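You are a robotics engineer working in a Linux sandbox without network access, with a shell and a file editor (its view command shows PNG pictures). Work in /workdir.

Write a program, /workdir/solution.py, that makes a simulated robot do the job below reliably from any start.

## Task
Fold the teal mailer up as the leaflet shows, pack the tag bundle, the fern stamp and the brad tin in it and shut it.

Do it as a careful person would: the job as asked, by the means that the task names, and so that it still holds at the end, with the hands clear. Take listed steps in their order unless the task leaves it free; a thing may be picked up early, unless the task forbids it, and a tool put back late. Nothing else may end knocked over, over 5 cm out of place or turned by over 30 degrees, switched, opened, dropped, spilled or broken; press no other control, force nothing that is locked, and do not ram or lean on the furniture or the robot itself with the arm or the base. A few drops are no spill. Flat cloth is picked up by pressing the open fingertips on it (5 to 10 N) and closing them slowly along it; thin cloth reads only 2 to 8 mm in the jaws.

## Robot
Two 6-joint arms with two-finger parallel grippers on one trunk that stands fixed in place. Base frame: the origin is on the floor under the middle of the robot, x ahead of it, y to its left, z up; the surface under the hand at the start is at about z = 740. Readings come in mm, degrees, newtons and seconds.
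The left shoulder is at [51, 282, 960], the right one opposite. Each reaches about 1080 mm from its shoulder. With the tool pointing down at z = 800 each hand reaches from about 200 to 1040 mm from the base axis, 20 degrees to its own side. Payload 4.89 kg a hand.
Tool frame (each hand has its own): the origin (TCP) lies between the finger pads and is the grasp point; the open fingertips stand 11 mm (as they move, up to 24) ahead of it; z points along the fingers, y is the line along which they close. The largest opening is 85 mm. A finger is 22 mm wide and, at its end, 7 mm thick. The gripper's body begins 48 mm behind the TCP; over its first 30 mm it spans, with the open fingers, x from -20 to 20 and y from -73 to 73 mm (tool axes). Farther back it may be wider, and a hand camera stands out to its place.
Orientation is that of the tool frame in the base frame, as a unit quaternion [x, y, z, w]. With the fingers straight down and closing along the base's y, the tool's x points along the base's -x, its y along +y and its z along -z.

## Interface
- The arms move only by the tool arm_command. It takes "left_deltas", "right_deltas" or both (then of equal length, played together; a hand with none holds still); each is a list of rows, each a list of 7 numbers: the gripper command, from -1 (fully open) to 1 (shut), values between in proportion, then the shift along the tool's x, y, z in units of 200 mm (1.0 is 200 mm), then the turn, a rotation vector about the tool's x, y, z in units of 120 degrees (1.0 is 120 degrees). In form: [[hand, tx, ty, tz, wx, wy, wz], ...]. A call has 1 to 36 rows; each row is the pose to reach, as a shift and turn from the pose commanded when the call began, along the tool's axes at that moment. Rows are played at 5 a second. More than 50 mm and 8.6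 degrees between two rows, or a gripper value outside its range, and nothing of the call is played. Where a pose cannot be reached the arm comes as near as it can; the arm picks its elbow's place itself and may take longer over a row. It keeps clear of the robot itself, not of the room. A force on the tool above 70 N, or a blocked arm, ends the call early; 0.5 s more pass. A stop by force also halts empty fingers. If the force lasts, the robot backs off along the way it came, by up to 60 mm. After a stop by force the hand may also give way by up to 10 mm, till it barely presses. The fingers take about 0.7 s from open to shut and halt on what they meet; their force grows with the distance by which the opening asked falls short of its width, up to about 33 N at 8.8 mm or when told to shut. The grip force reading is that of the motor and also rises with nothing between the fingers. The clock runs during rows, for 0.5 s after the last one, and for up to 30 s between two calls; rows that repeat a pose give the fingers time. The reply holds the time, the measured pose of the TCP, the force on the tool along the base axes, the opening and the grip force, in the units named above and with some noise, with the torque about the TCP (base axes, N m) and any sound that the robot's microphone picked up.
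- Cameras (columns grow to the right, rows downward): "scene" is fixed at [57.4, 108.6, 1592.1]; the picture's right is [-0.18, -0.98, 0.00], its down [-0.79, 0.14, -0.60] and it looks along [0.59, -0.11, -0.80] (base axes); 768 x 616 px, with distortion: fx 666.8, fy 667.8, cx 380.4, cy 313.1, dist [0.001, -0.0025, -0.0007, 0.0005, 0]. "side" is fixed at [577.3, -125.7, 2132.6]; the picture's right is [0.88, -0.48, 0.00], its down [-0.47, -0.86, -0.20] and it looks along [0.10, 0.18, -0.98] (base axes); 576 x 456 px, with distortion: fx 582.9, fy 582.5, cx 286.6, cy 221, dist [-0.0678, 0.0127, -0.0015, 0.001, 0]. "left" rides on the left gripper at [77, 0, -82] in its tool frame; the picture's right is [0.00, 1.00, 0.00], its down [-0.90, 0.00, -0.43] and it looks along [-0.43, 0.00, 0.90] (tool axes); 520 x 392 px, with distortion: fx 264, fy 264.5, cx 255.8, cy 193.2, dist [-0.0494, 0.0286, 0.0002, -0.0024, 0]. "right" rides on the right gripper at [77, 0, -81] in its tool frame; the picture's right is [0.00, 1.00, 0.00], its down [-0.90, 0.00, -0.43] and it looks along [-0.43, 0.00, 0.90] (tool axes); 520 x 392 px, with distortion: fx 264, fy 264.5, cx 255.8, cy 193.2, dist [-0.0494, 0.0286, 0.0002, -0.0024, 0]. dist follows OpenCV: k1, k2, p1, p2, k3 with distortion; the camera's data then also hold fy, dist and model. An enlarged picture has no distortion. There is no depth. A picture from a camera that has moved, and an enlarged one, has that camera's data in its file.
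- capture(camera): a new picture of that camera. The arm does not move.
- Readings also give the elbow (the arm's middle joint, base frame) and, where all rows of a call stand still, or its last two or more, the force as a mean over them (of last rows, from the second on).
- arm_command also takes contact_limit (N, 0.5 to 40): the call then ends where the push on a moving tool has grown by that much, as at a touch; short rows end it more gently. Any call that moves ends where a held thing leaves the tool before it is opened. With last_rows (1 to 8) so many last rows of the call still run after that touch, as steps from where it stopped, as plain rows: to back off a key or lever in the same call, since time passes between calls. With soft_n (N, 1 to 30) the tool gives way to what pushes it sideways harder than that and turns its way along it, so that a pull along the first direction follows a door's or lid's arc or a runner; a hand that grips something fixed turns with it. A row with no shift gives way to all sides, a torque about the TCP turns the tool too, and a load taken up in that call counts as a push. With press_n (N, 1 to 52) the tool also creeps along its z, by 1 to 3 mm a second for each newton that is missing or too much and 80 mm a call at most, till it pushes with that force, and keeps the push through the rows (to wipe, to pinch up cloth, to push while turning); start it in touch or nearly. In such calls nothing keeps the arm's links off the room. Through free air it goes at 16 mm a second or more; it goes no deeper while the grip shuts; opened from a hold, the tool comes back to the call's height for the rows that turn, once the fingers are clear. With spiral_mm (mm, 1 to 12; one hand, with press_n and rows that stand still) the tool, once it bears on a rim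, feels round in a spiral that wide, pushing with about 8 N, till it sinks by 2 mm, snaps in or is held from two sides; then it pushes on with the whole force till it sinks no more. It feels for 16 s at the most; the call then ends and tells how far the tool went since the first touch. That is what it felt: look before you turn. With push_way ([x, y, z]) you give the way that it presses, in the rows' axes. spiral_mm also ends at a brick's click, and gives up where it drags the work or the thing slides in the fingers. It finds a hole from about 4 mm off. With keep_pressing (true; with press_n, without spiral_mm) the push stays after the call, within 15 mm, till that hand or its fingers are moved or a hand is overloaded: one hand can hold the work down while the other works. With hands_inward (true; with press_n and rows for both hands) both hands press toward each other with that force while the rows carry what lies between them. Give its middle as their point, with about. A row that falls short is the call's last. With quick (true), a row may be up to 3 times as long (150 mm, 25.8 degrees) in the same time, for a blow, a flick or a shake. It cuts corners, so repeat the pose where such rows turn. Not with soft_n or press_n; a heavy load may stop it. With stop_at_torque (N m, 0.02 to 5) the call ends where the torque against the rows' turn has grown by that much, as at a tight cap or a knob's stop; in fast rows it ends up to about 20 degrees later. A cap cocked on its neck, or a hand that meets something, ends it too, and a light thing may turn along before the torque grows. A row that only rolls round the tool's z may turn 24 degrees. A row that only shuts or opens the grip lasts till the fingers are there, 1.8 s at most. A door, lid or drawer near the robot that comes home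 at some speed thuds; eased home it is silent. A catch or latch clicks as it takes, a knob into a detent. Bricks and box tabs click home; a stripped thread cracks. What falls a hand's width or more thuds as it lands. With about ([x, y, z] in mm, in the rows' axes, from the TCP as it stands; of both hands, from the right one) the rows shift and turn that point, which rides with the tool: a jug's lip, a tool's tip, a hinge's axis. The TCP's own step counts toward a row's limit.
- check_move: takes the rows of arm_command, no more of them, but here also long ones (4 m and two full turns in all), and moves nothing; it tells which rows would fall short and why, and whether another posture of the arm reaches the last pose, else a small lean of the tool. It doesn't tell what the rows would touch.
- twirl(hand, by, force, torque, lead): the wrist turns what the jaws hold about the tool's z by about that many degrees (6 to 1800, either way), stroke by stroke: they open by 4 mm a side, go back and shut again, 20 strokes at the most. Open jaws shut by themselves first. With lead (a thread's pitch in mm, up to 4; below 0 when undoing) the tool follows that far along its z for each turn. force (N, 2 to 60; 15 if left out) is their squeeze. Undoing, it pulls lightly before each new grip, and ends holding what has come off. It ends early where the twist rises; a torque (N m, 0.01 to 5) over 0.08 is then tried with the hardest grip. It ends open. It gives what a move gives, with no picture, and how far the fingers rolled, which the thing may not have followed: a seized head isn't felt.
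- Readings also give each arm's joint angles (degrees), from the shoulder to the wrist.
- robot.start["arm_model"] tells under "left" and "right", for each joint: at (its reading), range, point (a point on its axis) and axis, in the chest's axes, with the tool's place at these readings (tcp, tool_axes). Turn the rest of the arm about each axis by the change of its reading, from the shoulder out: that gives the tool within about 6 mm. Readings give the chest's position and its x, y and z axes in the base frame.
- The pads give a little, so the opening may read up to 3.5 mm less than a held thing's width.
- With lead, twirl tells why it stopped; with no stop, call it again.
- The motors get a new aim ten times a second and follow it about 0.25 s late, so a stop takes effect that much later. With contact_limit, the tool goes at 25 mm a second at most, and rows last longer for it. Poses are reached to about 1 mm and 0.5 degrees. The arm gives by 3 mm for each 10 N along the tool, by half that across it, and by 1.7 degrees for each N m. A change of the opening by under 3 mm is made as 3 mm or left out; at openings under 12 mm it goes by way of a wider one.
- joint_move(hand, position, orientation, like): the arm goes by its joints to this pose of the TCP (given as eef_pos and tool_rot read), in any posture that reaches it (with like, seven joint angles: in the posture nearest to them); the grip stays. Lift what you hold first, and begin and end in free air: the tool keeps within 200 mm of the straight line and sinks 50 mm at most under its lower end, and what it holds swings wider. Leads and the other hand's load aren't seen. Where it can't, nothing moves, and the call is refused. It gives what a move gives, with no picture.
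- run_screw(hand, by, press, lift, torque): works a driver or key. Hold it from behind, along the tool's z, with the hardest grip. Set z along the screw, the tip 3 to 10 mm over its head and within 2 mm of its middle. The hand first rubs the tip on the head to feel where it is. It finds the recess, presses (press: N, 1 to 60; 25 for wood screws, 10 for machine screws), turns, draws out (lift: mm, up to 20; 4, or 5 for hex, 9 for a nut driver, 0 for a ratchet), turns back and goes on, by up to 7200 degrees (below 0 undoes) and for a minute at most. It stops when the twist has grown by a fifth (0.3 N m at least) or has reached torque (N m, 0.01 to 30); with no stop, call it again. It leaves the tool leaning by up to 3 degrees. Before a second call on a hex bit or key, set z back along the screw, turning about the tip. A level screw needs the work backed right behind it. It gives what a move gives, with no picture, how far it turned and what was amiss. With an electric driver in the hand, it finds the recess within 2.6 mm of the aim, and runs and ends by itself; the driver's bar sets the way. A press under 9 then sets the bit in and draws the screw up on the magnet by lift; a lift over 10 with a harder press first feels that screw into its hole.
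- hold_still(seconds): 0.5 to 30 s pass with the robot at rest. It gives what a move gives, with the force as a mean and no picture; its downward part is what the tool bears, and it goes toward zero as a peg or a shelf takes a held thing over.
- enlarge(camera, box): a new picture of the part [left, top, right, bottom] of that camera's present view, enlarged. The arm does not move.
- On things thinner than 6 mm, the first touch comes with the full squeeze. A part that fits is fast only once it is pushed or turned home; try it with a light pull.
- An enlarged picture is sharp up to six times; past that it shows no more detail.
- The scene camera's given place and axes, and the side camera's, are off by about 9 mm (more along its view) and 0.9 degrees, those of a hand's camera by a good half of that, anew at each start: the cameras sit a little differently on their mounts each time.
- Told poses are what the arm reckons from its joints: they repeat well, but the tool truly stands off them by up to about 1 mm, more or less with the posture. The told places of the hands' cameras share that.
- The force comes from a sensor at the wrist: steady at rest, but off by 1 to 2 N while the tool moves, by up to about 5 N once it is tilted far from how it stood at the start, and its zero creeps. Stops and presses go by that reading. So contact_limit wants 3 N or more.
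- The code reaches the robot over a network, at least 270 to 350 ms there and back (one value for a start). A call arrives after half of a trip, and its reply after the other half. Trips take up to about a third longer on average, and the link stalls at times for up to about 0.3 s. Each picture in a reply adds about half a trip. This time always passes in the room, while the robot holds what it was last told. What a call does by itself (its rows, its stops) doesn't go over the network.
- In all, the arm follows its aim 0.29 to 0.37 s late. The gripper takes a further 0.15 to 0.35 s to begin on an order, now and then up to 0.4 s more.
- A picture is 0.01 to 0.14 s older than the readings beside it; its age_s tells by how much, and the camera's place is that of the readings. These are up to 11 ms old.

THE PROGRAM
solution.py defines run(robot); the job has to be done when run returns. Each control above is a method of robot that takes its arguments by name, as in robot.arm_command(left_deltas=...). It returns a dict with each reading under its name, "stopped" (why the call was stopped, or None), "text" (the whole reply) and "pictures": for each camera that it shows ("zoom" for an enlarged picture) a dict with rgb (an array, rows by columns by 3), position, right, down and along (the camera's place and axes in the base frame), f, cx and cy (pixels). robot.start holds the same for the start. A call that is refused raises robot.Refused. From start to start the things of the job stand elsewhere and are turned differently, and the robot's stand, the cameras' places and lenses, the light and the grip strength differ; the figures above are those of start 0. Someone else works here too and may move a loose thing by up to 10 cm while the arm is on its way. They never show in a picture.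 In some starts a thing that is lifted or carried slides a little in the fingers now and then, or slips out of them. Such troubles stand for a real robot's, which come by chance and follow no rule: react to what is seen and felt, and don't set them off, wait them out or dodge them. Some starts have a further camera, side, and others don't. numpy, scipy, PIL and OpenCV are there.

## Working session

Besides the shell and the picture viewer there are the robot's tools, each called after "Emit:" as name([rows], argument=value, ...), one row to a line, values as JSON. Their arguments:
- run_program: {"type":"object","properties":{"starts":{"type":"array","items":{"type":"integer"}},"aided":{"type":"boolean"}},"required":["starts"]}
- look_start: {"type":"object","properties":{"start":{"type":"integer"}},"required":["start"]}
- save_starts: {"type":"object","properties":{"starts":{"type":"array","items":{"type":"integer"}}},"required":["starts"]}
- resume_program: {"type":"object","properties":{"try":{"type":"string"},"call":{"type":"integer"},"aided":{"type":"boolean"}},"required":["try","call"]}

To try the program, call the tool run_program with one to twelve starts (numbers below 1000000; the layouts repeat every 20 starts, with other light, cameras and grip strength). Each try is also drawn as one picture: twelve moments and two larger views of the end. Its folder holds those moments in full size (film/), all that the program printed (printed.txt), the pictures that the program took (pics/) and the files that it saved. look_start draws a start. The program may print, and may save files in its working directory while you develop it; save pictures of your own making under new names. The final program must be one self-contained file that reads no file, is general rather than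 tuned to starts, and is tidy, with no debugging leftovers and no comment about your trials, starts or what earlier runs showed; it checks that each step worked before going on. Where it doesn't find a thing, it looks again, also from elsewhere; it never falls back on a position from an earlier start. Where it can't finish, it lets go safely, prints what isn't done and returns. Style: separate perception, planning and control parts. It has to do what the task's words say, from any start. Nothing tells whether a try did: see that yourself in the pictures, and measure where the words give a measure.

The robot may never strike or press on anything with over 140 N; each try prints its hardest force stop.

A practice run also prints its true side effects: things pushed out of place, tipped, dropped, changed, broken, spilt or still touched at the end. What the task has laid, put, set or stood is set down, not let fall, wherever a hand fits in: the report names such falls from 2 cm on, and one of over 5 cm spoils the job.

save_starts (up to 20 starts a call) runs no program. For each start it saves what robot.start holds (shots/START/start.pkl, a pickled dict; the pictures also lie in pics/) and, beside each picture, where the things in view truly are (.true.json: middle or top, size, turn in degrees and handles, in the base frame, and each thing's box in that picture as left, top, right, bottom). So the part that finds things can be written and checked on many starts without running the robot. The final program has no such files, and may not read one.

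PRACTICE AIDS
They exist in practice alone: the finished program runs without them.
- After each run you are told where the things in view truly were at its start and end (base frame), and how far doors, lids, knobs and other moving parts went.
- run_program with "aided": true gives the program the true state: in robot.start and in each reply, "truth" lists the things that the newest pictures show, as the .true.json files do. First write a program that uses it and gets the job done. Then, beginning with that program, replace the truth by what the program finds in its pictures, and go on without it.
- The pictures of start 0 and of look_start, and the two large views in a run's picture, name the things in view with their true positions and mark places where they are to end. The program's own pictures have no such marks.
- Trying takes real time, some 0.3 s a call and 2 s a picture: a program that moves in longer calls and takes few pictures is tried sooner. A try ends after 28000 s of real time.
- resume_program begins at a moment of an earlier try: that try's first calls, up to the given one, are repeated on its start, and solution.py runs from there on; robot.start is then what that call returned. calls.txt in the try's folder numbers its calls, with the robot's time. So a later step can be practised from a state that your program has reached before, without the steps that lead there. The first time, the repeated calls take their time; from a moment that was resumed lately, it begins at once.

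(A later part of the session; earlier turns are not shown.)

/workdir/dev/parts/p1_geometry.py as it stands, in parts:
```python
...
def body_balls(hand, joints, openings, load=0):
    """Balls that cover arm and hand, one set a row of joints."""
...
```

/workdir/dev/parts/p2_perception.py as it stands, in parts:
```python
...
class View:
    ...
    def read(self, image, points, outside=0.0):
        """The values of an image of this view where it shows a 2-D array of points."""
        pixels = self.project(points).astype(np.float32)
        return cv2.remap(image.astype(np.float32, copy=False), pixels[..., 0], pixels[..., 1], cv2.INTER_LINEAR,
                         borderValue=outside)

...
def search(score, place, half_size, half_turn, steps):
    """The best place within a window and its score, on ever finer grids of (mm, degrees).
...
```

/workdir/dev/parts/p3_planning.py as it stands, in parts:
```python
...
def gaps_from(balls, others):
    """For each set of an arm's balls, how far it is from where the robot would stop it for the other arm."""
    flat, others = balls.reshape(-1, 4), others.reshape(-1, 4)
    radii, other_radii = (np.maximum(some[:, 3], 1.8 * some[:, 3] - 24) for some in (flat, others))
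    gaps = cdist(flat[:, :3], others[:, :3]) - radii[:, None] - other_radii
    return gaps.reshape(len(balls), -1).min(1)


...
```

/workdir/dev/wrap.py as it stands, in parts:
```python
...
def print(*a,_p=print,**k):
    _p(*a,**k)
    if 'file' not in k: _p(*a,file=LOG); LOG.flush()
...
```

```bash
cd /workdir; cat dev/parts/p4_control.py
```

```text
# ======================================================================================
# Control
# ======================================================================================

class Arms:
    """Moves the hands, and keeps their readings and the poses that they were last told."""

    def __init__(self, robot):
        self.robot, self.reply = robot, robot.start
        self.aim = {hand: self.measured(hand) for hand in HANDS}
        self.load = dict.fromkeys(HANDS, 0)
        self.clicks = 0

    def opening(self, hand):
        return float(np.clip(self.reply[f"{hand}_opening"], 0, OPEN))

    def measured(self, hand):
        return Pose(np.array(self.reply[f"{hand}_eef_pos"], float),
                    Rotation.from_quat(self.reply[f"{hand}_tool_rot"]).as_matrix(), self.opening(hand))

    def force(self, hand):
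        return np.array(self.reply[f"{hand}_contact_force"], float)

    def balls(self, hand):
        joints = np.delete(np.array([self.reply[f"{hand}_joint angles"]], float), 2, axis=1)
        return body_balls(hand, joints, [self.opening(hand)])[0]

    def settle(self, hand):
        """Take the measured pose for the one last told, as it is in free air and after a stop."""
        self.aim[hand] = self.measured(hand).opened(self.aim[hand].opening)

    def play(self, hand, poses, **options):
        """One row a pose. Returns whether a touch that was asked for ended it."""
        while poses:
            aim, batch = self.aim[hand], poses[:36]
            rows = [[1 - 2 * min(pose.opening, OPEN) / OPEN, *(pose.position - aim.position) @ aim.axes / 200,
                     *Rotation.from_matrix(aim.axes.T @ pose.axes).as_rotvec(degrees=True) / 120] for pose in batch]
            self.reply = self.robot.arm_command(**{f"{hand}_deltas": np.array(rows).tolist()}, **options)
            self.clicks += "click" in self.reply["text"]
            stop, short = self.reply["stopped"], re.findall(r"short by ([\d.]+) mm", self.reply["text"])
            if not stop and max(map(float, short), default=0) > 6:
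                self.aim[hand] = self.measured(hand).opened(batch[-1].opening)
                raise Trouble(f"the {hand} hand fell short of its path")
            if not stop:
                self.aim[hand], poses = batch[-1], poses[36:]
                continue
            row = re.search(r"row (\d+)", stop)
            row = min(int(row.group(1)), len(batch)) - 1 if row else 0
            self.aim[hand] = self.measured(hand).opened(batch[row].opening)
            if "as much as was asked" in stop:
                return True
            if "left the tool" not in stop or self.load[hand]:
                raise Trouble(stop)
            poses = self.rows_to(self.aim[hand], poses[row], 10) + poses[row + 1:]
        return False

    @staticmethod
    def rows_to(start, goal, step):
        count = int(max(np.linalg.norm(goal.position - start.position) / step, start.angle_to(goal) / 8)) + 1
        return [start.toward(goal, (k + 1) / count) for k in range(count)]

    def move(self, hand, *poses, step=40, pause=0, **options):
        """Go through poses along straight lines, at most `step` mm a row, and stay for `pause` rows."""
        legs = zip((self.aim[hand], *poses), poses)
        rows = [row for start, goal in legs for row in self.rows_to(start, goal, step)]
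        return self.play(hand, rows + [poses[-1]] * pause, **options)

    def grip(self, hand, opening):
        """Set the fingers where the hand is, and return the opening that they come to."""
        self.move(hand, self.aim[hand].opened(opening), pause=3)
        return self.opening(hand)

    def press(self, hand, force):
        """Press straight down, and keep pressing till this hand is moved."""
        aim = self.aim[hand]
        self.play(hand, [aim] * 6, press_n=force, keep_pressing=True, push_way=(-UP @ aim.axes).tolist())
        self.settle(hand)
        if self.force(hand)[2] < force / 2 or aim.position[2] - self.aim[hand].position[2] > 14:
            raise Trouble(f"the {hand} hand found nothing to press on")

    def wait(self, seconds):
        self.reply = self.robot.hold_still(seconds=seconds)


class Eyes:
    """Takes pictures, and keeps what is known of the cameras' mounts."""

    def __init__(self, robot, arms):
        self.robot, self.arms, self.mounts = robot, arms, {}
        self.fixed = [camera for camera in robot.start["pictures"] if camera not in HANDS]

    def view(self, camera, reply):
        return View(camera, reply["pictures"][camera], np.vstack([self.arms.balls(hand) for hand in HANDS]), self.mounts)

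    def look(self, cameras=None):
        return [self.view(camera, self.robot.capture(camera=camera)) for camera in cameras or [*HANDS, *self.fixed]]


def sweep(start, end, step):
    return np.linspace(start, end, 2 + int(abs(end - start) / step))


def pinch(arms, hand, least, most):
    if not least < arms.grip(hand, 0) < most:
        raise Trouble(f"the {hand} hand closed to {arms.opening(hand):.1f} mm, which is not the card")


def pry_flap(arms, hand, flap, push, top, rigid):
    """Slide a fingertip over the table against a flap's edge, and lift the edge by friction to `top` degrees."""
    beyond = flap.length + 6
    arms.move(hand, flap.pose(beyond, 7), pause=2)
    zero = arms.force(hand)

    def force():
        felt = (arms.force(hand) - zero) @ flap.mailer.axes
        return np.array([felt @ flap.outward, felt[2]])

    arms.move(hand, flap.pose(beyond, 1), flap.pose(beyond, -3), pause=1)
    table = arms.measured(hand).position[2] - flap.pose(beyond, 0).position[2]
    depth = -3 + (force()[1] - 4.5) / 2.5
    radius = flap.length - push / 4
    slide = [flap.pose(out, depth) for out in flap.length + np.array([6, 4, 1, -1])]
    for _ in range(5):
        arms.move(hand, *slide, *[flap.pose(radius, depth)] * 2, flap.pose(radius, table - 0.5), pause=1)
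        if force()[0] > push - 1.5:
            break
        radius, slide = radius - min(3, (push - force()[0]) / 2.5), []
    else:
        raise Trouble("the fingertip did not meet the flap's edge")
    angles = [angle for angle in (0, 4, 9, 16, 24, 33, 42) if angle <= top]
    for start, end in zip(angles, angles[1:]):
        arms.move(hand, *(flap.pose(radius * cos(a), table + radius * sin(a)) for a in np.linspace(start, end, 3)))
        if force()[0] < 1:
            break
        if rigid or end < 12:
            radius -= np.clip((push - force() @ (cos(end), sin(end))) / 3, -1, 2)
    arms.move(hand, flap.pose(flap.length + 10, radius * sin(end)))
    if end < 30:
        raise Trouble("the flap's edge slipped off the fingertip")
    arms.move(hand, flap.scoop(flap.length + 12, 6))


def crease_flap(arms, hand, flap, dwell):
    """Get behind a pried flap and fold it far enough over that it springs back to upright."""
    arms.move(hand, *(flap.push(angle) for angle in sweep(15, flap.most, 5)))
    if dwell:
        arms.wait(dwell)
    arms.move(hand, *(flap.push(angle) for angle in sweep(flap.most, 70, 8)),
              flap.scoop(0.6 * flap.length + 8, flap.length + 15))


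def turn_fork(arms, hand, fork, dwell):
    now = fork.mailer.angle(fork.name)
    arms.move(hand, fork.pose(now, 38), step=15, pause=1)
    arms.grip(hand, 6)
    arms.move(hand, *(fork.pose(angle, 6) for angle in sweep(now, fork.most, 6)))
    if dwell:
        arms.wait(dwell)
    arms.move(hand, *(fork.pose(angle, 6) for angle in sweep(fork.most, fork.rest, 7)))


def right_front_wall(arms, hand, fork):
    """Tip the front wall in by its ear: over an ear that stands askew a side wall does not lock."""
    pinch(arms, hand, 1, 6)
    tipped = replace(fork, mailer=fork.mailer.folded({"front": fork.mailer.angle("front") + 9}))
    arms.move(hand, tipped.pose(fork.rest, 0), step=2, pause=10)


def leave_fork(arms, hand, fork):
    arms.grip(hand, 30)
    arms.move(hand, fork.pose(fork.rest, 30, 1))


def raise_back_wall(arms, hand, ear):
    """Leaves the hand pinching the ear and pressing the mailer down with it."""
    angle = ear.mailer.angle("back")
    for stroke, (*_, end, rest) in enumerate(ear.STROKES):
        if rest and angle > rest - 6:
            continue
        arms.move(hand, ear.pose(stroke, angle, 35).drawn_back(12), ear.pose(stroke, angle, 35), step=25)
        pinch(arms, hand, 1, 6)
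        arms.move(hand, *(ear.pose(stroke, a, 0) for a in sweep(angle, end, 5)))
        if rest:
            arms.move(hand, *(ear.pose(stroke, a, 0) for a in sweep(end, rest, 6)))
            arms.grip(hand, 35)
            arms.move(hand, arms.aim[hand].drawn_back(12))
            angle = rest
    arms.press(hand, 20)


def raise_side_flap(arms, hand, side):
    """Bend a pried side flap up so far that it stays aslant, and bring the hand out beside it."""
    arms.move(hand, *(side.push(angle) for angle in sweep(6, side.most, 4)))
    arms.move(hand, *(side.push(angle) for angle in sweep(side.most, 25, 7)))
    clear = arms.aim[hand].moved(side.mailer.vector(25 * side.outward))
    arms.move(hand, clear, clear.moved(60 * UP), side.over(*side.READY), pause=1)


def roll_side_wall(arms, hand, side):
    """Push the flap over the ears and down inside, and squeeze it flat."""
    arms.move(hand, side.over(*side.STANDING[0]))
    for waypoint in side.STANDING[1:] + side.WIPING:
        arms.move(hand, side.over(*waypoint), step=8, pause=1)
    arms.move(hand, side.over(83, 16, 0), step=8, pause=3)
    squeezed = arms.opening(hand)
    arms.move(hand, side.over(70, 16, 30), pause=2)
    arms.move(hand, side.over(70, 85, 30))
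    if not 6 < squeezed < 13:
        raise Trouble(f"the side wall squeezed to {squeezed:.1f} mm, which is not three layers")


def seat_side_wall(arms, hand, side):
    """Press on the wall's top, so that its tab goes into the slot."""
    arms.move(hand, side.over(83, 85, 0), side.over(83, 85, 0), side.over(83, 76, 0))
    for height in (69, 65, 85):
        arms.move(hand, side.over(83, height, 0), pause=1)


def nudge_front_wall(arms, hand, side):
    """Push the front wall upright from outside."""
    for v, height in ((-80, 85), (-80, 50), (-61, 50), (-80, 50), (-80, 85)):
        arms.move(hand, side.over(70, height, 0, v=v), step=12, pause=2)


def squeeze_wing(arms, hand, squeeze):
    """The squeeze is brief, or the wing would set too far in."""
    for waypoint in squeeze.PATH[1:-1]:
        arms.move(hand, squeeze.pose(*waypoint), step=8, pause=1)
    arms.move(hand, *[squeeze.pose(*squeeze.PATH[-1])] * 6, squeeze.pose(52, 34, 6), step=15, pause=3)
    arms.move(hand, squeeze.pose(*squeeze.PATH[0]), step=15)


def shut_lid(arms, hand, lid):
    """Takes the lid on from where it stands."""
    now = np.array([lid.mailer.angle("lid"), lid.mailer.angle("tuck")])
    poses = [lid.shutting(*row) for row in lid.SHUTTING if row[0] > now[0] - 8]
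    if now[0] < 62:
        poses[:0] = [lid.tucking(*now, 8)] + [lid.tucking(*np.maximum(row, now)) for row in lid.TUCKING]
    arms.move(hand, poses[0].moved(25 * UP), step=20)
    for pose in poses:
        arms.move(hand, pose, step=5, pause=1)
    arms.move(hand, arms.aim[hand].moved(45 * UP), step=6)


def take_item(arms, hand, grip):
    arms.move(hand, grip.taking(30, grip.wide), step=25)
    if arms.move(hand, grip.taking(0, grip.wide), step=5, contact_limit=6):
        raise Trouble(f"the fingers met something on their way down to the {grip.name}")
    if not -5 < arms.grip(hand, grip.tight) - grip.width < 3:
        arms.grip(hand, grip.wide)
        raise Trouble(f"the fingers missed the {grip.name}")


def holds_item(arms, hand, grip):
    return arms.opening(hand) > grip.width - 6


def set_down(arms, hand, goal):
    """Lower what the hand holds till it touches, and return how far above the goal that is."""
    arms.move(hand, goal.moved(-2 * UP), step=5, contact_limit=5)
    return arms.measured(hand).position[2] - goal.position[2]


def shove_item(arms, hand, grip):
    """Push a long item to the side of the tray, which leaves the middle to the others."""
    arms.move(hand, grip.shoving(-22, 85), pause=3)
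    arms.move(hand, grip.shoving(-22, 0), step=20)
    arms.move(hand, grip.shoving(8.5, 0), step=4, pause=1)
    arms.move(hand, grip.shoving(2, 0), grip.shoving(2, 85), step=20)
```

```bash
cd /workdir; cat dev/parts/p5_job.py
```

```text
# ======================================================================================
# The job
# ======================================================================================

class Lost(Exception):
    """The job cannot go on."""


class Job:
    """Looks, plans the next step, does it and looks again, till no step is left."""

    def __init__(self, robot):
        self.arms = Arms(robot)
        self.eyes = Eyes(robot, self.arms)
        self.scene = Scene()
        self.rng = np.random.default_rng(0)
        self.first_views = [self.eyes.view(camera, robot.start) for camera in robot.start["pictures"]]

    @property
    def mailer(self):
        return self.scene.mailer

    def note(self, **facts):
        self.scene = replace(self.scene, **facts)

    # ---- moving through free air

    def route(self, hand, goal):
        arms = self.arms
        arms.settle(hand)
        return plan_route(self.scene, hand, arms.aim[hand], goal, arms.balls(other(hand)), arms.load[hand], self.rng)

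    def travel(self, hand, goal):
        route = self.route(hand, goal)
        if route is None:
            raise Trouble(f"no free way for the {hand} hand")
        self.follow(hand, route)

    def follow(self, hand, route):
        self.arms.move(hand, *route, step=45, pause=1)
        self.arms.settle(hand)
        if np.linalg.norm(self.arms.aim[hand].position - route[-1].position) > 10:
            raise Trouble(f"the {hand} hand fell short of its goal")

    def arrange(self, goals):
        """Bring both hands to their goals, in whichever order the way is free."""
        for hand in goals:
            if route := self.route(hand, goals[hand]):
                self.follow(hand, route)
                return self.travel(other(hand), goals[other(hand)])
        self.travel("right", rest_poses()["right"])
        for hand in HANDS:
            self.travel(hand, goals[hand])

    def let_go(self, hand):
        """Let go of the card and lift the hand off it."""
        arms = self.arms
        if arms.aim[hand].opening < 10 and arms.opening(hand) > 1:
            arms.grip(hand, 28)
        pose = arms.aim[hand]
        way = unit(UP - pose.axes[:, 2]) if pose.opening < 30 else UP
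        for rise in (90, 60, 30):
            goal = pose.moved(way * rise)
            if pose.position[2] < TABLE_Z + 140 and joint_slack(inverse_kinematics(hand, [goal]))[0] > 0:
                arms.move(hand, pose.moved(way * 6), goal, step=25)
                break
        arms.settle(hand)

    # ---- looking

    def survey(self):
        """Find the mailer and the room, and learn from the flat blank how the cameras sit."""
        eyes = self.eyes
        for ahead, aside in ((380, 380), (450, 250), (300, 550)):
            self.arrange(rest_poses(ahead, aside))
            views = eyes.look()
            mailer = search_mailer(views, Mailer(550, 0, 0), 560, 180)
            mailer = fit_mailer(views, mailer, (), eyes.mounts, [*HANDS, *eyes.fixed], (16, 10, 5, 3))
            if overlap(views, mailer) < 0.85:
                eyes.mounts.clear()
                continue
            self.find_room(views + self.first_views, mailer)
            for roll, flip, distance in ((90, 1, 340), (90, -1, 260), (0, 1, 300)):
                self.arrange(plan_lookouts(self.scene, roll, [flip], distance))
                views += eyes.look(HANDS)
            mailer = fit_mailer(views, mailer, (), eyes.mounts, [*HANDS, *eyes.fixed], (10, 5, 3, 2))
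            if min(overlap([view], mailer) for view in views[-6:]) > 0.9:
                self.find_room(views + self.first_views, mailer)
                self.note(items={name: self.find_loose(name, views) for name in ITEMS})
                return
        raise Lost("the mailer was not found")

    def find_room(self, views, mailer):
        for view in views:
            view.mount(self.eyes.mounts[view.camera])
        table = self.scene.table
        table = find_table(views, table, 80, 6) if table else find_table(views, Place(mailer.x, mailer.y, -90), 400, 90)
        self.note(mailer=mailer, table=table, leaflet=find_leaflet(views, table))

    def find_loose(self, name, views):
        """Where an item lies on the table; if these views do not show it, a hand looks from other places."""
        table = self.scene.table
        for x in (None, 200, 0, -200):
            if x is not None:
                spot = Mailer(0, 0, 0).at(table.place(x, -120, 0))
                plan = plan_pair(self.scene, [Lookout(spot, flip, azimuth, 0, 350) for azimuth in (-90, -135, 180, -45)
                                              for flip in FLIPS], standbys(self.mailer), [self.mailer], floor=BARE)
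                if plan.work:
                    self.take_places(plan)
                views = self.eyes.look()
            place = name in self.scene.items and find_item(views, self.scene, name, self.scene.items[name], 18)
            if place := place or find_item(views, self.scene, name, table, 500):
                self.note(items={**self.scene.items, name: place})
                return place
        raise Lost(f"the {name} was not found")

    def locate(self, views, hinges=()):
        """Measure the mailer's place and some of its hinges; if it is not about where it was, search for it."""
        mailer = fit_mailer(views, self.mailer, hinges)
        if overlap(views, mailer) < 0.88:
            found = search_mailer(views, self.mailer, 144, 48)
            if found.distance(mailer) > 10 and overlap(views, found) > overlap(views, mailer):
                mailer = fit_mailer(views, found, hinges)
        self.note(mailer=self.mailer.at(mailer).folded({name: mailer.angle(name) for name in hinges}))

    def inspect(self, outcomes):
        """Look the work over from both sides; `outcomes` lists the angles that the last step may have left."""
        self.arrange(plan_lookouts(self.scene))
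        views = self.eyes.look()
        self.note(mailer=likeliest(views, [self.mailer.folded(angles) for angles in outcomes] + [self.mailer]))
        self.locate(views, outcomes[0])
        for name in self.scene.items:
            if self.mailer.angle("back") > 80 and (place := find_item(views, self.scene, name, self.mailer, 54, CARD)):
                self.scene = replace(self.scene.without(name), packed=self.scene.packed | {name})
            else:
                self.find_loose(name, views)

    def aimed(self, grip):
        """Look again from close by, and set a grip to where the mailer now lies."""
        self.locate(self.eyes.look())
        if self.mailer.distance(grip.mailer) > 25:
            raise Trouble("the mailer has moved")
        return replace(grip, mailer=self.mailer)

    # ---- the steps

    def take_places(self, plan):
        self.arrange({plan.hand: plan.work.key_poses()[0], other(plan.hand): plan.hold.key_poses()[0]})

    def hold_down(self, plan):
        """Put the holding hand on the mailer, and return the working hand's grip for where it then lies."""
        hand, hold = other(plan.hand), self.aimed(plan.hold)
        if isinstance(hold, Pinch):
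            self.arms.move(hand, hold.pose(30), step=20)
            pinch(self.arms, hand, 6, 13)
        else:
            self.arms.move(hand, hold.pose(12), hold.pose(4), step=25)
            self.arms.press(hand, hold.force)
        return self.aimed(plan.work)

    def fold_flap(self, plan):
        flap, front = self.hold_down(plan), isinstance(plan.step, FrontWall)
        if max(flap.mailer.angle(name) for name in plan.step.result) < 10:
            pry_flap(self.arms, plan.hand, flap, 8, 33 if front else 42, rigid=True)
        else:
            self.arms.move(plan.hand, flap.scoop(flap.length + 12, 60), flap.scoop(flap.length + 12, 6))
        crease_flap(self.arms, plan.hand, flap, 15 if front else 0)

    def fold_by_fork(self, plan):
        fork, ear = self.hold_down(plan), isinstance(plan.step, FrontEar)
        turn_fork(self.arms, plan.hand, fork, 15 if ear else 0)
        if ear:
            right_front_wall(self.arms, plan.hand, fork)
        leave_fork(self.arms, plan.hand, fork)

    def fold_back_wall(self, plan):
        raise_back_wall(self.arms, plan.hand, self.hold_down(plan))
        hand = other(plan.hand)
        self.let_go(hand)
        self.note(mailer=self.mailer.folded({"back": 89}))
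        side = SideGrip.on(self.mailer, plan.step.side)
        self.travel(hand, side.key_poses()[0])
        self.roll_in(hand, self.aimed(side))

    def fold_side_wall(self, plan):
        self.roll_in(plan.hand, self.hold_down(plan))

    def roll_in(self, hand, side):
        arms, clicks = self.arms, self.arms.clicks
        if self.mailer.angle(("outer", side.side)) < 15:
            pry_flap(arms, hand, side, 4.5, 42, rigid=False)
            raise_side_flap(arms, hand, side)
            self.note(mailer=self.mailer.folded(side_wall(side.side, RAISED)))
        else:
            self.travel(hand, side.over(*side.READY))
        side = self.aimed(side)
        roll_side_wall(arms, hand, side)
        seat_side_wall(arms, hand, side)
        if arms.clicks == clicks:
            nudge_front_wall(arms, hand, side)
            seat_side_wall(arms, hand, side)
        if arms.clicks == clicks:
            raise Trouble("the side wall's tab did not click home")

    def crease_wing(self, plan):
        squeeze_wing(self.arms, plan.hand, self.hold_down(plan))

    def shut(self, plan):
        shut_lid(self.arms, plan.hand, self.hold_down(plan))

    def slide(self, plan):
        arms, hand, slide = self.arms, plan.hand, self.aimed(plan.work)
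        arms.move(hand, slide.pose(32), step=20)
        pinch(arms, hand, 1, 6)
        arms.move(hand, *slide.along(0)[1:], step=10, pause=1)
        self.note(mailer=self.mailer.at(slide.places[-1]))

    def pack(self, plan):
        arms, hand, grip, name = self.arms, plan.hand, plan.work, plan.step.name
        item, planned = ITEMS[name], self.scene.items[name]
        seen = find_item(self.eyes.look([hand]), self.scene, name, planned, 18)
        if not seen:
            raise Trouble(f"the {name} has moved")
        twist = 0 if item.round else wrap(2 * (seen.yaw - planned.yaw)) / 2
        grip = replace(grip, pick=Place(seen.x, seen.y, grip.pick.yaw + twist))
        take_item(arms, hand, grip)
        self.scene, arms.load[hand] = self.scene.without(name), sum(item.size[:2]) - grip.width
        try:
            arms.move(hand, grip.taking(90, grip.tight), step=20)
            self.put_in(hand, grip)
        except Trouble:
            self.put_back(hand, grip)
            raise
        finally:
            arms.load[hand] = 0
            self.note(items={**self.scene.items, name: seen})

    def put_in(self, hand, grip):
        arms = self.arms
        self.travel(hand, grip.putting(90, grip.tight))
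        grip = self.aimed(grip)
        arms.move(hand, grip.putting(82, grip.tight))
        if not holds_item(arms, hand, grip):
            raise Trouble(f"the {grip.name} slipped out of the fingers")
        if set_down(arms, hand, grip.putting(0, grip.tight)) > 14:
            arms.move(hand, grip.putting(90, grip.tight), step=20)
            raise Trouble(f"the {grip.name} met something on its way into the tray")
        arms.load[hand] = 0
        arms.grip(hand, grip.loose)
        arms.move(hand, grip.putting(90, grip.loose), step=20)
        if ITEMS[grip.name].spot[2]:
            shove_item(arms, hand, grip)

    def put_back(self, hand, grip):
        """Set an item that is still in the fingers down where it was taken from."""
        arms = self.arms
        if arms.load[hand] and holds_item(arms, hand, grip):
            self.travel(hand, grip.taking(90, grip.tight))
            set_down(arms, hand, grip.taking(0, grip.tight))
            arms.load[hand] = 0
            arms.grip(hand, grip.wide)

    def do(self, plan):
        routine = {FrontWall: self.fold_flap, BackEar: self.fold_flap, FrontEar: self.fold_by_fork,
                   BackWall: self.fold_back_wall, SideWall: self.fold_side_wall, Pack: self.pack,
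                   Wing: self.fold_by_fork, WingCrease: self.crease_wing, Tuck: self.fold_by_fork,
                   Shut: self.shut}.get(type(plan.step), self.slide)
        try:
            self.take_places(plan)
            routine(plan)
        except Trouble as trouble:
            print(f"trouble with '{plan.step or 'slide the mailer'}': {trouble}")
        for hand in (plan.hand, other(plan.hand)):
            self.let_go(hand)
        self.inspect(plan.step.outcomes() if plan.step else [{}])

    def work(self):
        attempts = Counter()
        while due_stages(self.scene):
            plan = plan_next(self.scene, self.rng)
            if plan.slack < BARE:
                raise Lost("there is no room for the next step")
            attempts[str(plan.step)] += 1
            if attempts[str(plan.step)] > (5 if plan.step else 12):
                raise Lost(f"'{plan.step}' keeps failing")
            self.do(plan)


def run(robot):
    job = Job(robot)
    try:
        job.survey()
        job.work()
        print("The mailer is folded, packed and shut.")
    except (Lost, Trouble, robot.Refused) as reason:
        print(f"Stopped: {reason}. Not done:", "; ".join(str(stage[0]) for stage in due_stages(job.scene)))
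```

```bash
cd /workdir; cat dev/wrap.py; cat dev/build.py; cat tmp/ed.py; cat dev/last.sh; cat dev/x4.py 2>/dev/null || cat x4.py; ls dev tmp | head -100
```

```text
# ---------------- development wrapper ----------------
import pickle,time as _time,traceback
THR=0.9
LOG=open('log.txt','w'); np.set_printoptions(precision=1,suppress=True,linewidth=200)
def log(*a): print(*a,file=LOG); LOG.flush()
def print(*a,_p=print,**k):
    _p(*a,**k)
    if 'file' not in k: _p(*a,file=LOG); LOG.flush()
class Proxy:
    def __init__(s,r): s.r=r; s.start=r.start; s.Refused=r.Refused; s.n=RESUME[0] if RESUME else 0; s.T={}; s.t=0; s.job=None; s.last={}; s.see(r.start)
    def see(s,r):
        t=r.get('truth',[]); t=t['things'] if isinstance(t,dict) else t
        s.T.update({x['name']:x for x in t}); s.t=r.get('time_s',s.t)
    def __getattr__(s,k):
        def f(**kw):
            r=getattr(s.r,k)(**kw); s.n+=1; s.see(r)
            if r.get('stopped'): log(f'   #{s.n} STOP',r['stopped'][:110])
            for l in r['text'].split('\n'):
                if 'heard' in l or 'short' in l or 'reach' in l: log(f'   #{s.n}',l[:160])
            if 'would meet' in r['text'] and k=='arm_command':
                a,b=[body_balls(h,np.delete(np.array([r[h+'_joint angles']],float),2,1),[min(85,r[h+'_opening'])])[0] for h in HANDS]
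                g=cdist(a[:,:3],b[:,:3])-a[:,3:]-b[:,3]; i,j=np.unravel_index(g.argmin(),g.shape); log('      gap',g.min().round(1),i,j,r['left_joint angles'],r['right_joint angles'])
            if VERBOSE and k!='capture' and s.job and s.job.mailer and re.search(VERBOSE,s.job.doing):
                m=s.job.mailer; h=[x for x in HANDS if x+'_deltas' in kw]; M=true_mailer(s.T); t=''
                for x in h:
                    P=Pose(np.array(r[x+'_eef_pos']),Rotation.from_quat(r[x+'_tool_rot']).as_matrix(),min(85,r[x+'_opening']))
                    t+=f"{x[0]} {m.local(P.tips())} o{r[x+'_opening']:.1f} F{np.array(r[x+'_contact_force'])@m.axes} oF{np.array(r[other(x)+'_contact_force'])@m.axes}"
                if M:
                    t+=f' box{m.local(M.origin)[:2]}{wrap(M.yaw-m.yaw):.1f} '+' '.join(f'{short(n)}={a:.1f}' for n,a in M.angles.items() if abs(a-s.last.get(n,0))>THR)
                    s.last.update({n:a for n,a in M.angles.items() if abs(a-s.last.get(n,0))>THR})
                    for it in ITEMS:
                        if it in s.job.doing and it in s.T: t+=f" {m.local(s.T[it]['centre'])} {wrap(s.T[it]['yaw']-m.yaw):.0f} {s.T[it]['tilt']}"
                log(f'      .{s.n}',t)
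            if k=='capture' and SAVE: pickle.dump({**s.job.arms.reply,**r},open(f'c{s.n:04d}.pkl','wb'))
            return r
        return f
NAMES={'front wall':'front','back wall':'back','lid':'lid','tuck flap':'tuck'}
for _s,_n in ((-1,'left'),(1,'right')): NAMES.update({_n+' front ear':('front ear',_s),_n+' back ear':('back ear',_s),_n+' lid wing':('wing',_s),_n+' outer wall':('outer',_s),_n+' wall top':('top',_s),_n+' inner wall':('inner',_s)})
def short(n): return n[0].upper() if isinstance(n,str) else ''.join(w[0] for w in n[0].split())+'LR'[n[1]>0]
def true_mailer(T):
    A=[];B=[]
    for k,p in {'teal mailer':(0,0),'teal mailer front wall':(0,-51.5),'teal mailer back wall':(0,51.5),'teal mailer left outer wall':(-88.2,0),'teal mailer right outer wall':(88.2,0)}.items():
        if k in T: A.append(p); B.append(T[k].get('pivot',T[k]['centre'])[:2])
    if not A: return None
    ax=[np.degrees(np.arctan2(T[k]['axis'][1],T[k]['axis'][0]))+d for k,d in (('teal mailer back wall',0),('teal mailer front wall',180),('teal mailer left outer wall',-90),('teal mailer right outer wall',90)) if k in T]
    if 'teal mailer' in T: ax.append(T['teal mailer']['yaw'])
    yaw=ax[0]+np.mean([wrap(a-ax[0]) for a in ax]); c=(np.array(B)-np.array(A)@turn(UP,yaw)[:2,:2].T).mean(0)
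    return Mailer(c[0],c[1],yaw,{v:T['teal mailer '+k]['now'] for k,v in NAMES.items() if 'teal mailer '+k in T})
class DevJob(Job):
    def __init__(s,robot): s.p=robot; s.doing=''; s.count=0; Job.__init__(s,robot); robot.job=s
    def report(s,tag,full=True):
        m=s.mailer; M=true_mailer(s.p.T); e=''
        if M: e=f'err {M.local(m.origin)[:2]} {wrap(m.yaw-M.yaw):.1f} '
        if full: e+=' '.join(f'{short(n)}={m.angle(n):.0f}'+(f'/{M.angle(n):.0f}' if M and n in M.angles else '') for n in PANELS if abs(m.angle(n))>2 or (M and abs(M.angle(n))>2))
        log(f'{tag} #{s.p.n} t={s.p.t:.0f}',e)
    def locate(s,views,hinges=()):
        b=s.mailer; Job.locate(s,views,hinges); s.ov=overlap(views,s.mailer)
    def aimed(s,grip):
        try: return Job.aimed(s,grip)
        finally: s.report(f'   aim moved={s.mailer.distance(grip.mailer):.1f} ov={s.ov:.2f}',isinstance(grip,(SideGrip,LidGrip)))
    def state(s):
        pl=lambda p:(round(float(p.x),2),round(float(p.y),2),round(float(p.yaw),2))
        open('states.txt','a').write(repr((s.p.n,pl(s.scene.table),pl(s.scene.leaflet),pl(s.mailer),{k:round(float(v),1) for k,v in s.mailer.angles.items()},{k:pl(v) for k,v in s.scene.items.items()},sorted(s.scene.packed),{k:[round(float(x),3) for x in v] for k,v in s.eyes.mounts.items()}))+'\n')
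    def survey(s):
        if RESUME:
            _,t,l,m,a,i,p,mo=RESUME; s.scene=Scene(Place(*t),Place(*l),Mailer(*m,a),{k:Place(*v) for k,v in i.items()},frozenset(p)); s.eyes.mounts.update({k:np.array(v) for k,v in mo.items()}); s.eyes.fixed=[k for k in mo if k not in HANDS]
            for h in HANDS:
                if s.arms.aim[h].opening>82: s.arms.aim[h]=s.arms.aim[h].opened(OPEN)
            return
        Job.survey(s); s.report('survey'); s.state()
        log('   mounts',{k:v for k,v in s.eyes.mounts.items()})
    def inspect(s,expected):
        Job.inspect(s,expected); s.report(f'  inspect ov={s.ov:.2f}'); s.state()
        M=true_mailer(s.p.T)
        if M and 'pack' in s.doing: log('   packed',[(M.local(s.p.T[k]['centre']),round(wrap(s.p.T[k]['yaw']-M.yaw)),s.p.T[k]['tilt']) for k in ITEMS if k in s.scene.packed and k in s.p.T])
    def do(s,plan):
        s.doing=str(plan.step or 'slide'); s.count+=1
        if (UNTIL and re.search(UNTIL,s.doing)) or s.count>STEPS: raise Lost('until')
        log(f'{plan.step or "slide to "+str(np.array([*s.scene.table.local(plan.work.places[-1].origin)[:2],wrap(plan.work.places[-1].yaw-s.scene.table.yaw)]))} [{plan.hand} slack {plan.slack:.0f}] #{s.p.n} real={_time.time()-T0:.0f}')
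        Job.do(s,plan)
_run=run; _Job=Job
def run(robot):
    global T0
    T0=_time.time(); job=DevJob(Proxy(robot))
    try:
        job.survey(); job.work(); print('DONE')
    except Exception as e:
        print('ENDED',repr(e)[:200]); log(traceback.format_exc()[-900:] if not isinstance(e,Lost) else '')
def begin(robot,doing='x'):
    global T0
    T0=_time.time(); job=DevJob(Proxy(robot)); job.survey(); job.doing=doing
    return job
def usetruth(job):
    job.eyes.look(); M=true_mailer(job.p.T); job.note(mailer=replace(M,angles={**job.mailer.angles,**M.angles}))
#!/usr/bin/env python3
"""build.py [final] [run=NNN call=N] [save] [until=text]"""
import sys,glob
a=dict((x.split('=',1)+[True])[:2] for x in sys.argv[1:])
s=''.join(open(f).read().rstrip('\n')+'\n\n\n' for f in sorted(glob.glob('/workdir/dev/parts/p*.py'))).rstrip('\n')+'\n'
if 'final' not in a:
    R=None
    if 'run' in a:
        d=glob.glob(f"/workdir/runs/{a['run']}*")[0]
        R=[l.strip() for l in open(d+'/states.txt') if l.startswith(f"({a['call']},")][-1]
        if 'at' in a: R='('+a['at']+R[R.index(','):]
    s+=f"\nRESUME={R}\nSAVE={'save' in a}\nUNTIL={a.get('until')!r}\nVERBOSE={a.get('v')!r}\nSTEPS={a.get('steps',99)}\n"+open('/workdir/dev/wrap.py').read()
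    if 'extra' in a: s+=open('/workdir/dev/'+a['extra']).read()
compile(s,'solution.py','exec'); open('/workdir/solution.py','w').write(s)
import glob
def sub(part,old,new,count=1):
    f=glob.glob(f'/workdir/dev/parts/p{part}_*.py')[0] if isinstance(part,int) else part
    s=open(f).read()
    assert s.count(old)==count,(s.count(old),old[:80])
    open(f,'w').write(s.replace(old,new))
def between(part,a,b,new):
    f=glob.glob(f'/workdir/dev/parts/p{part}_*.py')[0]
    s=open(f).read(); assert s.count(a)==1,(s.count(a),a); i=s.index(a); j=s.index(b,i+len(a)) if b else len(s)
    open(f,'w').write(s[:i]+new+s[j:])
#!/bin/bash
cd /workdir; R=$(ls -d runs/* | tail -1); echo $R; cat $R/log.txt; tail -8 $R/printed.txt
def run(robot):
    job=begin(robot,'probe'); arms=job.arms; rng=np.random.default_rng(1); out=[]
    def rand_pose(hand,lo,hi):
        while True:
            p=rng.uniform(lo,hi); az=rng.uniform(0,360)
            P=tool_at(Place(p[0],p[1],0),(0,0,p[2]),leaning(heading(az),rng.uniform(0,35)),heading(rng.uniform(0,360)),rng.choice([10,50,85.]))
            j=inverse_kinematics(hand,[P])
            if not np.isnan(j).any() and joint_slack(j)[0]>20: return P
    for k in range(14):
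        try:
            job.arrange({'right':rest_poses(450,450)['right'],'left':rand_pose('left',(400,-150,150),(750,250,220))})
        except Trouble as t: log(t); continue
        arms.settle('right'); A=arms.aim['right']; L=arms.balls('left'); n=0
        for m in range(400):
            P=rand_pose('right',(350,-100,30),(800,400,300)); P=P.opened(A.opening)
            poses=[A.toward(P,s) for s in np.linspace(0,1,37)[1:]]
            j=inverse_kinematics('right',poses)
            if np.isnan(j).any() or joint_slack(j).min()<10 or np.abs(np.diff(j,axis=0)).max()>20: continue
            g=gaps_from(body_balls('right',j,[A.opening]*36),L)
            if g.min()>-25: continue
            rows=[[-1,*(p.position-A.position)@A.axes/200,*Rotation.from_matrix(A.axes.T@p.axes).as_rotvec(degrees=True)/120] for p in poses]
            try: r=robot.check_move(right_deltas=np.array(rows).tolist())
            except Exception as e: log('ref',str(e)[:100]); continue
            out.append(dict(text=r['text'],joints=j,pos=np.array([p.position for p in poses]),left=arms.reply['left_joint angles'],lo=arms.opening('left')))
            n+=1
            if n>=25: break
        pickle.dump(out,open('probe.pkl','wb'))
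    log(out[0]['text']); log(out[1]['text'])
dev:
build.py
e1.py
e10.py
e11.py
e12.py
e13.py
e14.py
e15.py
e16.py
e17.py
e18.py
e19.py
e2.py
e20.py
e21.py
e22.py
e23.py
e24.py
e25.py
e26.py
e3.py
e4.py
e5.py
e6.py
e7.py
e8.py
e9.py
kin0.py
last.sh
lib0.py
load.py
mk.sh
model0.py
ortho.py
parts
parts_old
steps0.py
steps1.py
steps2.py
steps3.py
wrap.py
x1.py
x2.py
x3.py
x4.py

tmp:
a.txt
b.txt
e1.py
e2.py
e3.py
ed.py
g.png
leaf.png
log.txt
o.png
parts_043
plan_0.txt
plan_10.txt
plan_15.txt
plan_5.txt
scenes.pkl
sel.sh
sheet0.png
sheet12.png
sheet18.png
sheet6.png
sides0.png
sides1.png
t.py
t1.py
t10.py
t11.py
t12.py
t13.py
t2.py
t20.py
t21.py
t3.py
t30.py
t31.py
t4.py
t5.py
t6.py
t7.py
t8.py
t9.py
tables.pkl
```

```bash
cd /workdir; cat tmp/t20.py; cat tmp/t13.py; cat dev/load.py; python3 -c "
import pickle
d=pickle.load(open('runs/059_start38/probe.pkl','rb'))
print(len(d))
for x in d[:8]: print(x['text'][:400]); print()
"
```

```text
exec(open('/workdir/dev/load.py').read())
def state(run,call):
    d=glob.glob(f'/workdir/runs/{run}*')[0]
    _,t,l,m,a,i,p,mo=eval([l for l in open(d+'/states.txt') if l.startswith(f'({call},')][-1])
    return Scene(Place(*t),Place(*l),Mailer(*m,a),{k:Place(*v) for k,v in i.items()},frozenset(p)),{k:np.array(v) for k,v in mo.items()}
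def views_at(run,call,mounts,n=4):
    d=glob.glob(f'/workdir/runs/{run}*')[0]; V_=[];T={}
    for c in range(call-n+1,call+1):
        if not os.path.exists(f'{d}/c{c:04d}.pkl'): continue
        r=pickle.load(open(f'{d}/c{c:04d}.pkl','rb'))
        for cam,p in r['pictures'].items(): V_.append(View(cam,p,balls_of(r),mounts))
        t=r.get('truth',[]); t=t['things'] if isinstance(t,dict) else t
        T.update({x['name']:x for x in t})
    return V_,T
def short(n): return n[0].upper() if isinstance(n,str) else ''.join(w[0] for w in n[0].split())+'LR'[n[1]>0]
def cmp(m,M): return f"err {M.local(m.origin)[:2]} {wrap(m.yaw-M.yaw):.2f} "+' '.join(f'{short(n)}={m.angle(n):.0f}/{M.angles.get(n,np.nan):.0f}' for n in m.angles if abs(m.angle(n))>2)
exec(open('/workdir/tmp/t11.py').read().split("def steps")[0])
for n in map(int,sys.argv[1:]):
    sc=scene_of(n); t=time.time(); rng=np.random.default_rng(0); o=[]
    for i in range(30):
        if not due_stages(sc): break
        p=plan_next(sc,rng)
        if p.slack<BARE: o.append('FAIL '+str(due_stages(sc)[0][0])+f' {p.slack:.0f}'); break
        if p.step is None:
            sc=replace(sc,mailer=sc.mailer.at(p.work.places[-1])); l=sc.table.local(sc.mailer.origin)
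            o.append(f'[{l[0]+435:.0f},{l[1]+265:.0f},{wrap(sc.mailer.yaw-sc.table.yaw):.0f}]')
        else:
            sc=p.step.after(sc); o.append(''.join(c for c in type(p.step).__name__ if c.isupper())+('+' if p.step.side>0 else '-')+p.hand[0]+('' if p.slack>=GOOD else f'({p.slack:.0f})'))
    print(n,' '.join(o),round(time.time()-t),'s',flush=True)
import glob,pickle,json,time,sys,os
for f in sorted(glob.glob('/workdir/dev/parts/p*.py')): exec(compile(open(f).read(),f,'exec'))
np.set_printoptions(precision=2,suppress=True,linewidth=200)
def start(n): return pickle.load(open(f'/workdir/shots/{n}/start.pkl','rb'))
def truth(n):
    T={}
    for c in ('left','right','side','scene'):
        f=f'/workdir/shots/{n}/pics/000_{c}.true.json'
        if os.path.exists(f): T.update({x['name']:x for x in json.load(open(f))['things']})
    return T
def balls_of(r):
    return np.vstack([body_balls(h,np.delete(np.array([r[h+'_joint angles']],float),2,1),[min(85,r[h+'_opening'])])[0] for h in HANDS])
def truemailer(T):
    A=[];B=[]
    ref={'teal mailer':(0,0),'teal mailer front wall':(0,-51.5),'teal mailer back wall':(0,51.5),'teal mailer left outer wall':(-88.2,0),'teal mailer right outer wall':(88.2,0)}
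    flat=all(abs(t.get('now',0))<1 for t in T.values())
    if flat: ref.update({'teal mailer lid':(0,118.5),'teal mailer tuck flap':(0,218.3),'teal mailer left inner wall':(-162.1,0),'teal mailer right inner wall':(162.1,0),'teal mailer left wall top':(-155.2,0),'teal mailer right wall top':(155.2,0)})
    for k,p in ref.items():
        if k in T: A.append(p); B.append(T[k].get('pivot',T[k]['centre'])[:2])
    A=np.array(A,float);B=np.array(B,float)
    ax=[np.degrees(np.arctan2(T[k]['axis'][1],T[k]['axis'][0]))+d for k,d in (('teal mailer back wall',0),('teal mailer front wall',180),('teal mailer left outer wall',-90),('teal mailer right outer wall',90)) if k in T]
    if 'teal mailer' in T: ax.append(T['teal mailer']['yaw'])
    yaw=ax[0]+np.mean([wrap(a-ax[0]) for a in ax])
    if len(A)>3:
        a=A-A.mean(0);b=B-B.mean(0); y2=np.degrees(np.arctan2((a[:,0]*b[:,1]-a[:,1]*b[:,0]).sum(),(a*b).sum())); yaw+=wrap(y2-yaw)*(0.9 if flat else 0.6)
    c=(B-A@turn(UP,yaw)[:2,:2].T).mean(0)
    N={'front wall':'front','back wall':'back','lid':'lid','tuck flap':'tuck'}
    for s,n in ((-1,'left'),(1,'right')): N.update({n+' front ear':('front ear',s),n+' back ear':('back ear',s),n+' lid wing':('wing',s),n+' outer wall':('outer',s),n+' wall top':('top',s),n+' inner wall':('inner',s)})
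    return Mailer(c[0],c[1],yaw,{v:T['teal mailer '+k]['now'] for k,v in N.items() if 'teal mailer '+k in T})
def overlay(view,mailer,scale=2,matches=None):
    im=cv2.resize(np.clip(view.rgb*np.where(view.hidden,.6,1)[...,None]+view.hidden[...,None]*np.array([50,0,0]),0,255).astype(np.uint8),None,fx=scale,fy=scale,interpolation=cv2.INTER_CUBIC)
    fr=mailer.panels; fc=near_faces(view,mailer)
    for n,F in fr.items():
        p=(np.clip(view.project(F.point(OUTLINES[n]+fc[n])),-1e4,1e4)+.5)*scale-.5
        cv2.polylines(im,[(p*16).astype(np.int32)],True,(255,255,0),1,cv2.LINE_AA,4)
    for n,l,nr,f in matches or []:
        p=view.project(fr[n].point(l)); p=p+(f-dot(p,nr))[:,None]*nr
        for q in (p+.5)*scale-.5: cv2.circle(im,(int(q[0]*16),int(q[1]*16)),20,(255,0,0),-1,cv2.LINE_AA,4)
    return im
def show(ims,name='o',cols=2):
    h=max(i.shape[0] for i in ims); w=max(i.shape[1] for i in ims)
    ims=[cv2.copyMakeBorder(i,0,h-i.shape[0],0,w-i.shape[1],cv2.BORDER_CONSTANT) for i in ims]
    while len(ims)%cols: ims.append(ims[0]*0)
    cv2.imwrite(f'/workdir/tmp/{name}.png',np.vstack([np.hstack(ims[i:i+cols]) for i in range(0,len(ims),cols)])[...,::-1])

def topview(view,place,half,step,z=0):
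    t=np.arange(-half,half+step/2,step); x,y=np.meshgrid(t,t[::-1])
    return np.ascontiguousarray(np.clip(view.read(view.rgb,place.point(np.stack([x,y,x*0+z],-1))),0,255).astype(np.uint8))
350
every row is in reach

right hand would fall short: row 35, 36 (row 35: the arm would meet the other arm; short by 12.0 mm and 0.0 degrees; no clear posture reaches the last pose from here; it does with the tool turned by [5.0, 14.0, -3.0] degrees about the base axes)

right hand would fall short: row 32, 33, 34, 35, 36 (row 32: the arm would meet the other arm; short by 22.0 mm and 1.0 degrees; no clear posture reaches the last pose from here; it does with the tool turned by [5.0, -12.0, 7.0] degrees about the base axes)

right hand would fall short: row 32, 33, 34, 35, 36 (row 32: the arm would meet the other arm; short by 5.0 mm and 0.0 degrees; no clear posture reaches the last pose from here; it does with the tool turned by [28.0, 9.0, -7.0] degrees about the base axes)

right hand would fall short: row 35, 36 (row 35: the arm would meet the other arm; short by 11.0 mm and 3.0 degrees; no clear posture reaches the last pose from here; it does with the tool turned by [29.0, -5.0, -3.0] degrees about the base axes)

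right hand would fall short: row 34, 35, 36 (row 34: the arm would meet the other arm; short by 9.0 mm and 3.0 degrees; no clear posture reaches the last pose from here; it does with the tool turned by [14.0, -2.0, 3.0] degrees about the base axes)

every row is in reach

every row is in reach
```

```bash
cd /workdir; cat > tmp/t40.py <<'E'
exec(open('/workdir/dev/load.py').read())
d=pickle.load(open('/workdir/runs/059_start38/probe.pkl','rb'))
D=[]
for x in d:
    m=re.search(r'row (\d+): ([^;]*); short by ([\d.]+)',x['text'])
    L=body_balls('left',np.delete(np.array([x['left']],float),2,1),[x['lo']])[0]
    R=body_balls('right',x['joints'],[85]*36)
    if m and 'other arm' not in m.group(2): 
        print(m.group(2)); continue
    k=int(m.group(1))-1 if m else None
    D.append((L,R,k,float(m.group(3)) if m else 0,x))
print(len(D),sum(k is None for _,_,k,_,_ in D))
rows=[]
for L,R,k,s,x in D:
    def g(r):
        G=cdist(R[r,:,:3],L[:,:3])-R[r,:,3:]-L[:,3]; i,j=np.unravel_index(G.argmin(),G.shape); return G.min(),i,j
    if k is None:
        a=min(g(r) for r in range(36)); rows.append((0,*a))
    else:
        rows.append((1,*g(k),g(k-1)[0],gaps_from(R[k:k+1],L)[0]))
st=sorted([r for r in rows if r[0]],key=lambda r:-r[1])
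for r in st[:40]: print(np.round(r,0))
print(np.percentile([r[1] for r in st],[0,10,50,90,100]))
print(np.percentile([r[5] for r in st],[0,10,50,90,95,100]))
print(sorted([(round(r[1]),r[2],r[3]) for r in rows if not r[0]])[:30])
pickle.dump([(L,R,k,s) for L,R,k,s,x in D],open('/workdir/tmp/probe2.pkl','wb'))
E
python3 tmp/t40.py
```

```text
350 23
[ 1. 37. 25.  6. 42.  5.]
[  1.  17.  26.   6.  29. -15.]
[ 1. 16. 30.  6. 32. -6.]
[  1.  10.  22.   6.  23. -22.]
[  1.   5.  27.  21.  19. -14.]
[  1.   3.  25.  21.  14. -16.]
[  1.   3.  25.  11.  24. -17.]
[  1.   1.  27.  21.  11. -18.]
[  1.   1.  44.  21.  10. -15.]
[  1.   1.  26.  21.  11. -19.]
[  1.   1.  25.  13.  15. -19.]
[  1.   0.  28.  21.  10. -19.]
[  1.  -0.  25.  21.   8. -19.]
[  1.  -1.  26.  21.   8. -20.]
[  1.  -1.  27.  32.  13. -10.]
[  1.  -1.  25.  20.   8. -20.]
[  1.  -1.  30.   6.  12. -23.]
[  1.  -2.  26.  37.  18. -11.]
[  1.  -2.  27.  21.  10. -21.]
[  1.  -2.  32.  14.  11. -21.]
[  1.  -2.  25.  21. -18. -21.]
[  1.  -2.  25.   6.  21. -34.]
[  1.  -2.  44.  23.  -1. -17.]
[  1.  -3.  25.  21.  14. -22.]
[  1.  -3.  32.  22.   5. -12.]
[  1.  -3.  25.  21.   5. -22.]
[  1.  -3.  44.  22.  12. -13.]
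[  1.  -3.  25.  21.   6. -22.]
[  1.  -3.  26.  21.  15. -22.]
[  1.  -3.  25.   6.  17. -35.]
[  1.  -3.  25.  13.  16. -22.]
[  1.  -3.  26.  37.  12. -13.]
[  1.  -3.  32.  21.  12. -13.]
[  1.  -3.  24.  21.  10. -23.]
[  1.  -4.  32.  20.   7. -19.]
[  1.  -4.  27.  25.  13. -23.]
[  1.  -4.  42.  28.   7. -13.]
[  1.  -4.  25.  21.   4. -23.]
[  1.  -4.  32.  25.   7. -14.]
[  1.  -4.  26.  32.  11. -14.]
[-52.   -36.43 -14.93  -3.31  36.65]
[-61.6  -46.65 -29.07 -18.58 -14.78   4.65]
[(-42, np.int64(28), np.int64(30)), (-40, np.int64(29), np.int64(30)), (-36, np.int64(45), np.int64(36)), (-32, np.int64(30), np.int64(30)), (-31, np.int64(30), np.int64(36)), (-30, np.int64(30), np.int64(27)), (-30, np.int64(38), np.int64(37)), (-30, np.int64(41), np.int64(30)), (-29, np.int64(29), np.int64(36)), (-28, np.int64(38), np.int64(30)), (-27, np.int64(30), np.int64(38)), (-27, np.int64(37), np.int64(35)), (-27, np.int64(43), np.int64(30)), (-26, np.int64(45), np.int64(35)), (-25, np.int64(30), np.int64(34)), (-24, np.int64(29), np.int64(35)), (-22, np.int64(29), np.int64(30)), (-21, np.int64(30), np.int64(28)), (-19, np.int64(28), np.int64(30)), (-19, np.int64(35), np.int64(29)), (-17, np.int64(28), np.int64(30)), (-17, np.int64(28), np.int64(30)), (4, np.int64(21), np.int64(2))]
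```

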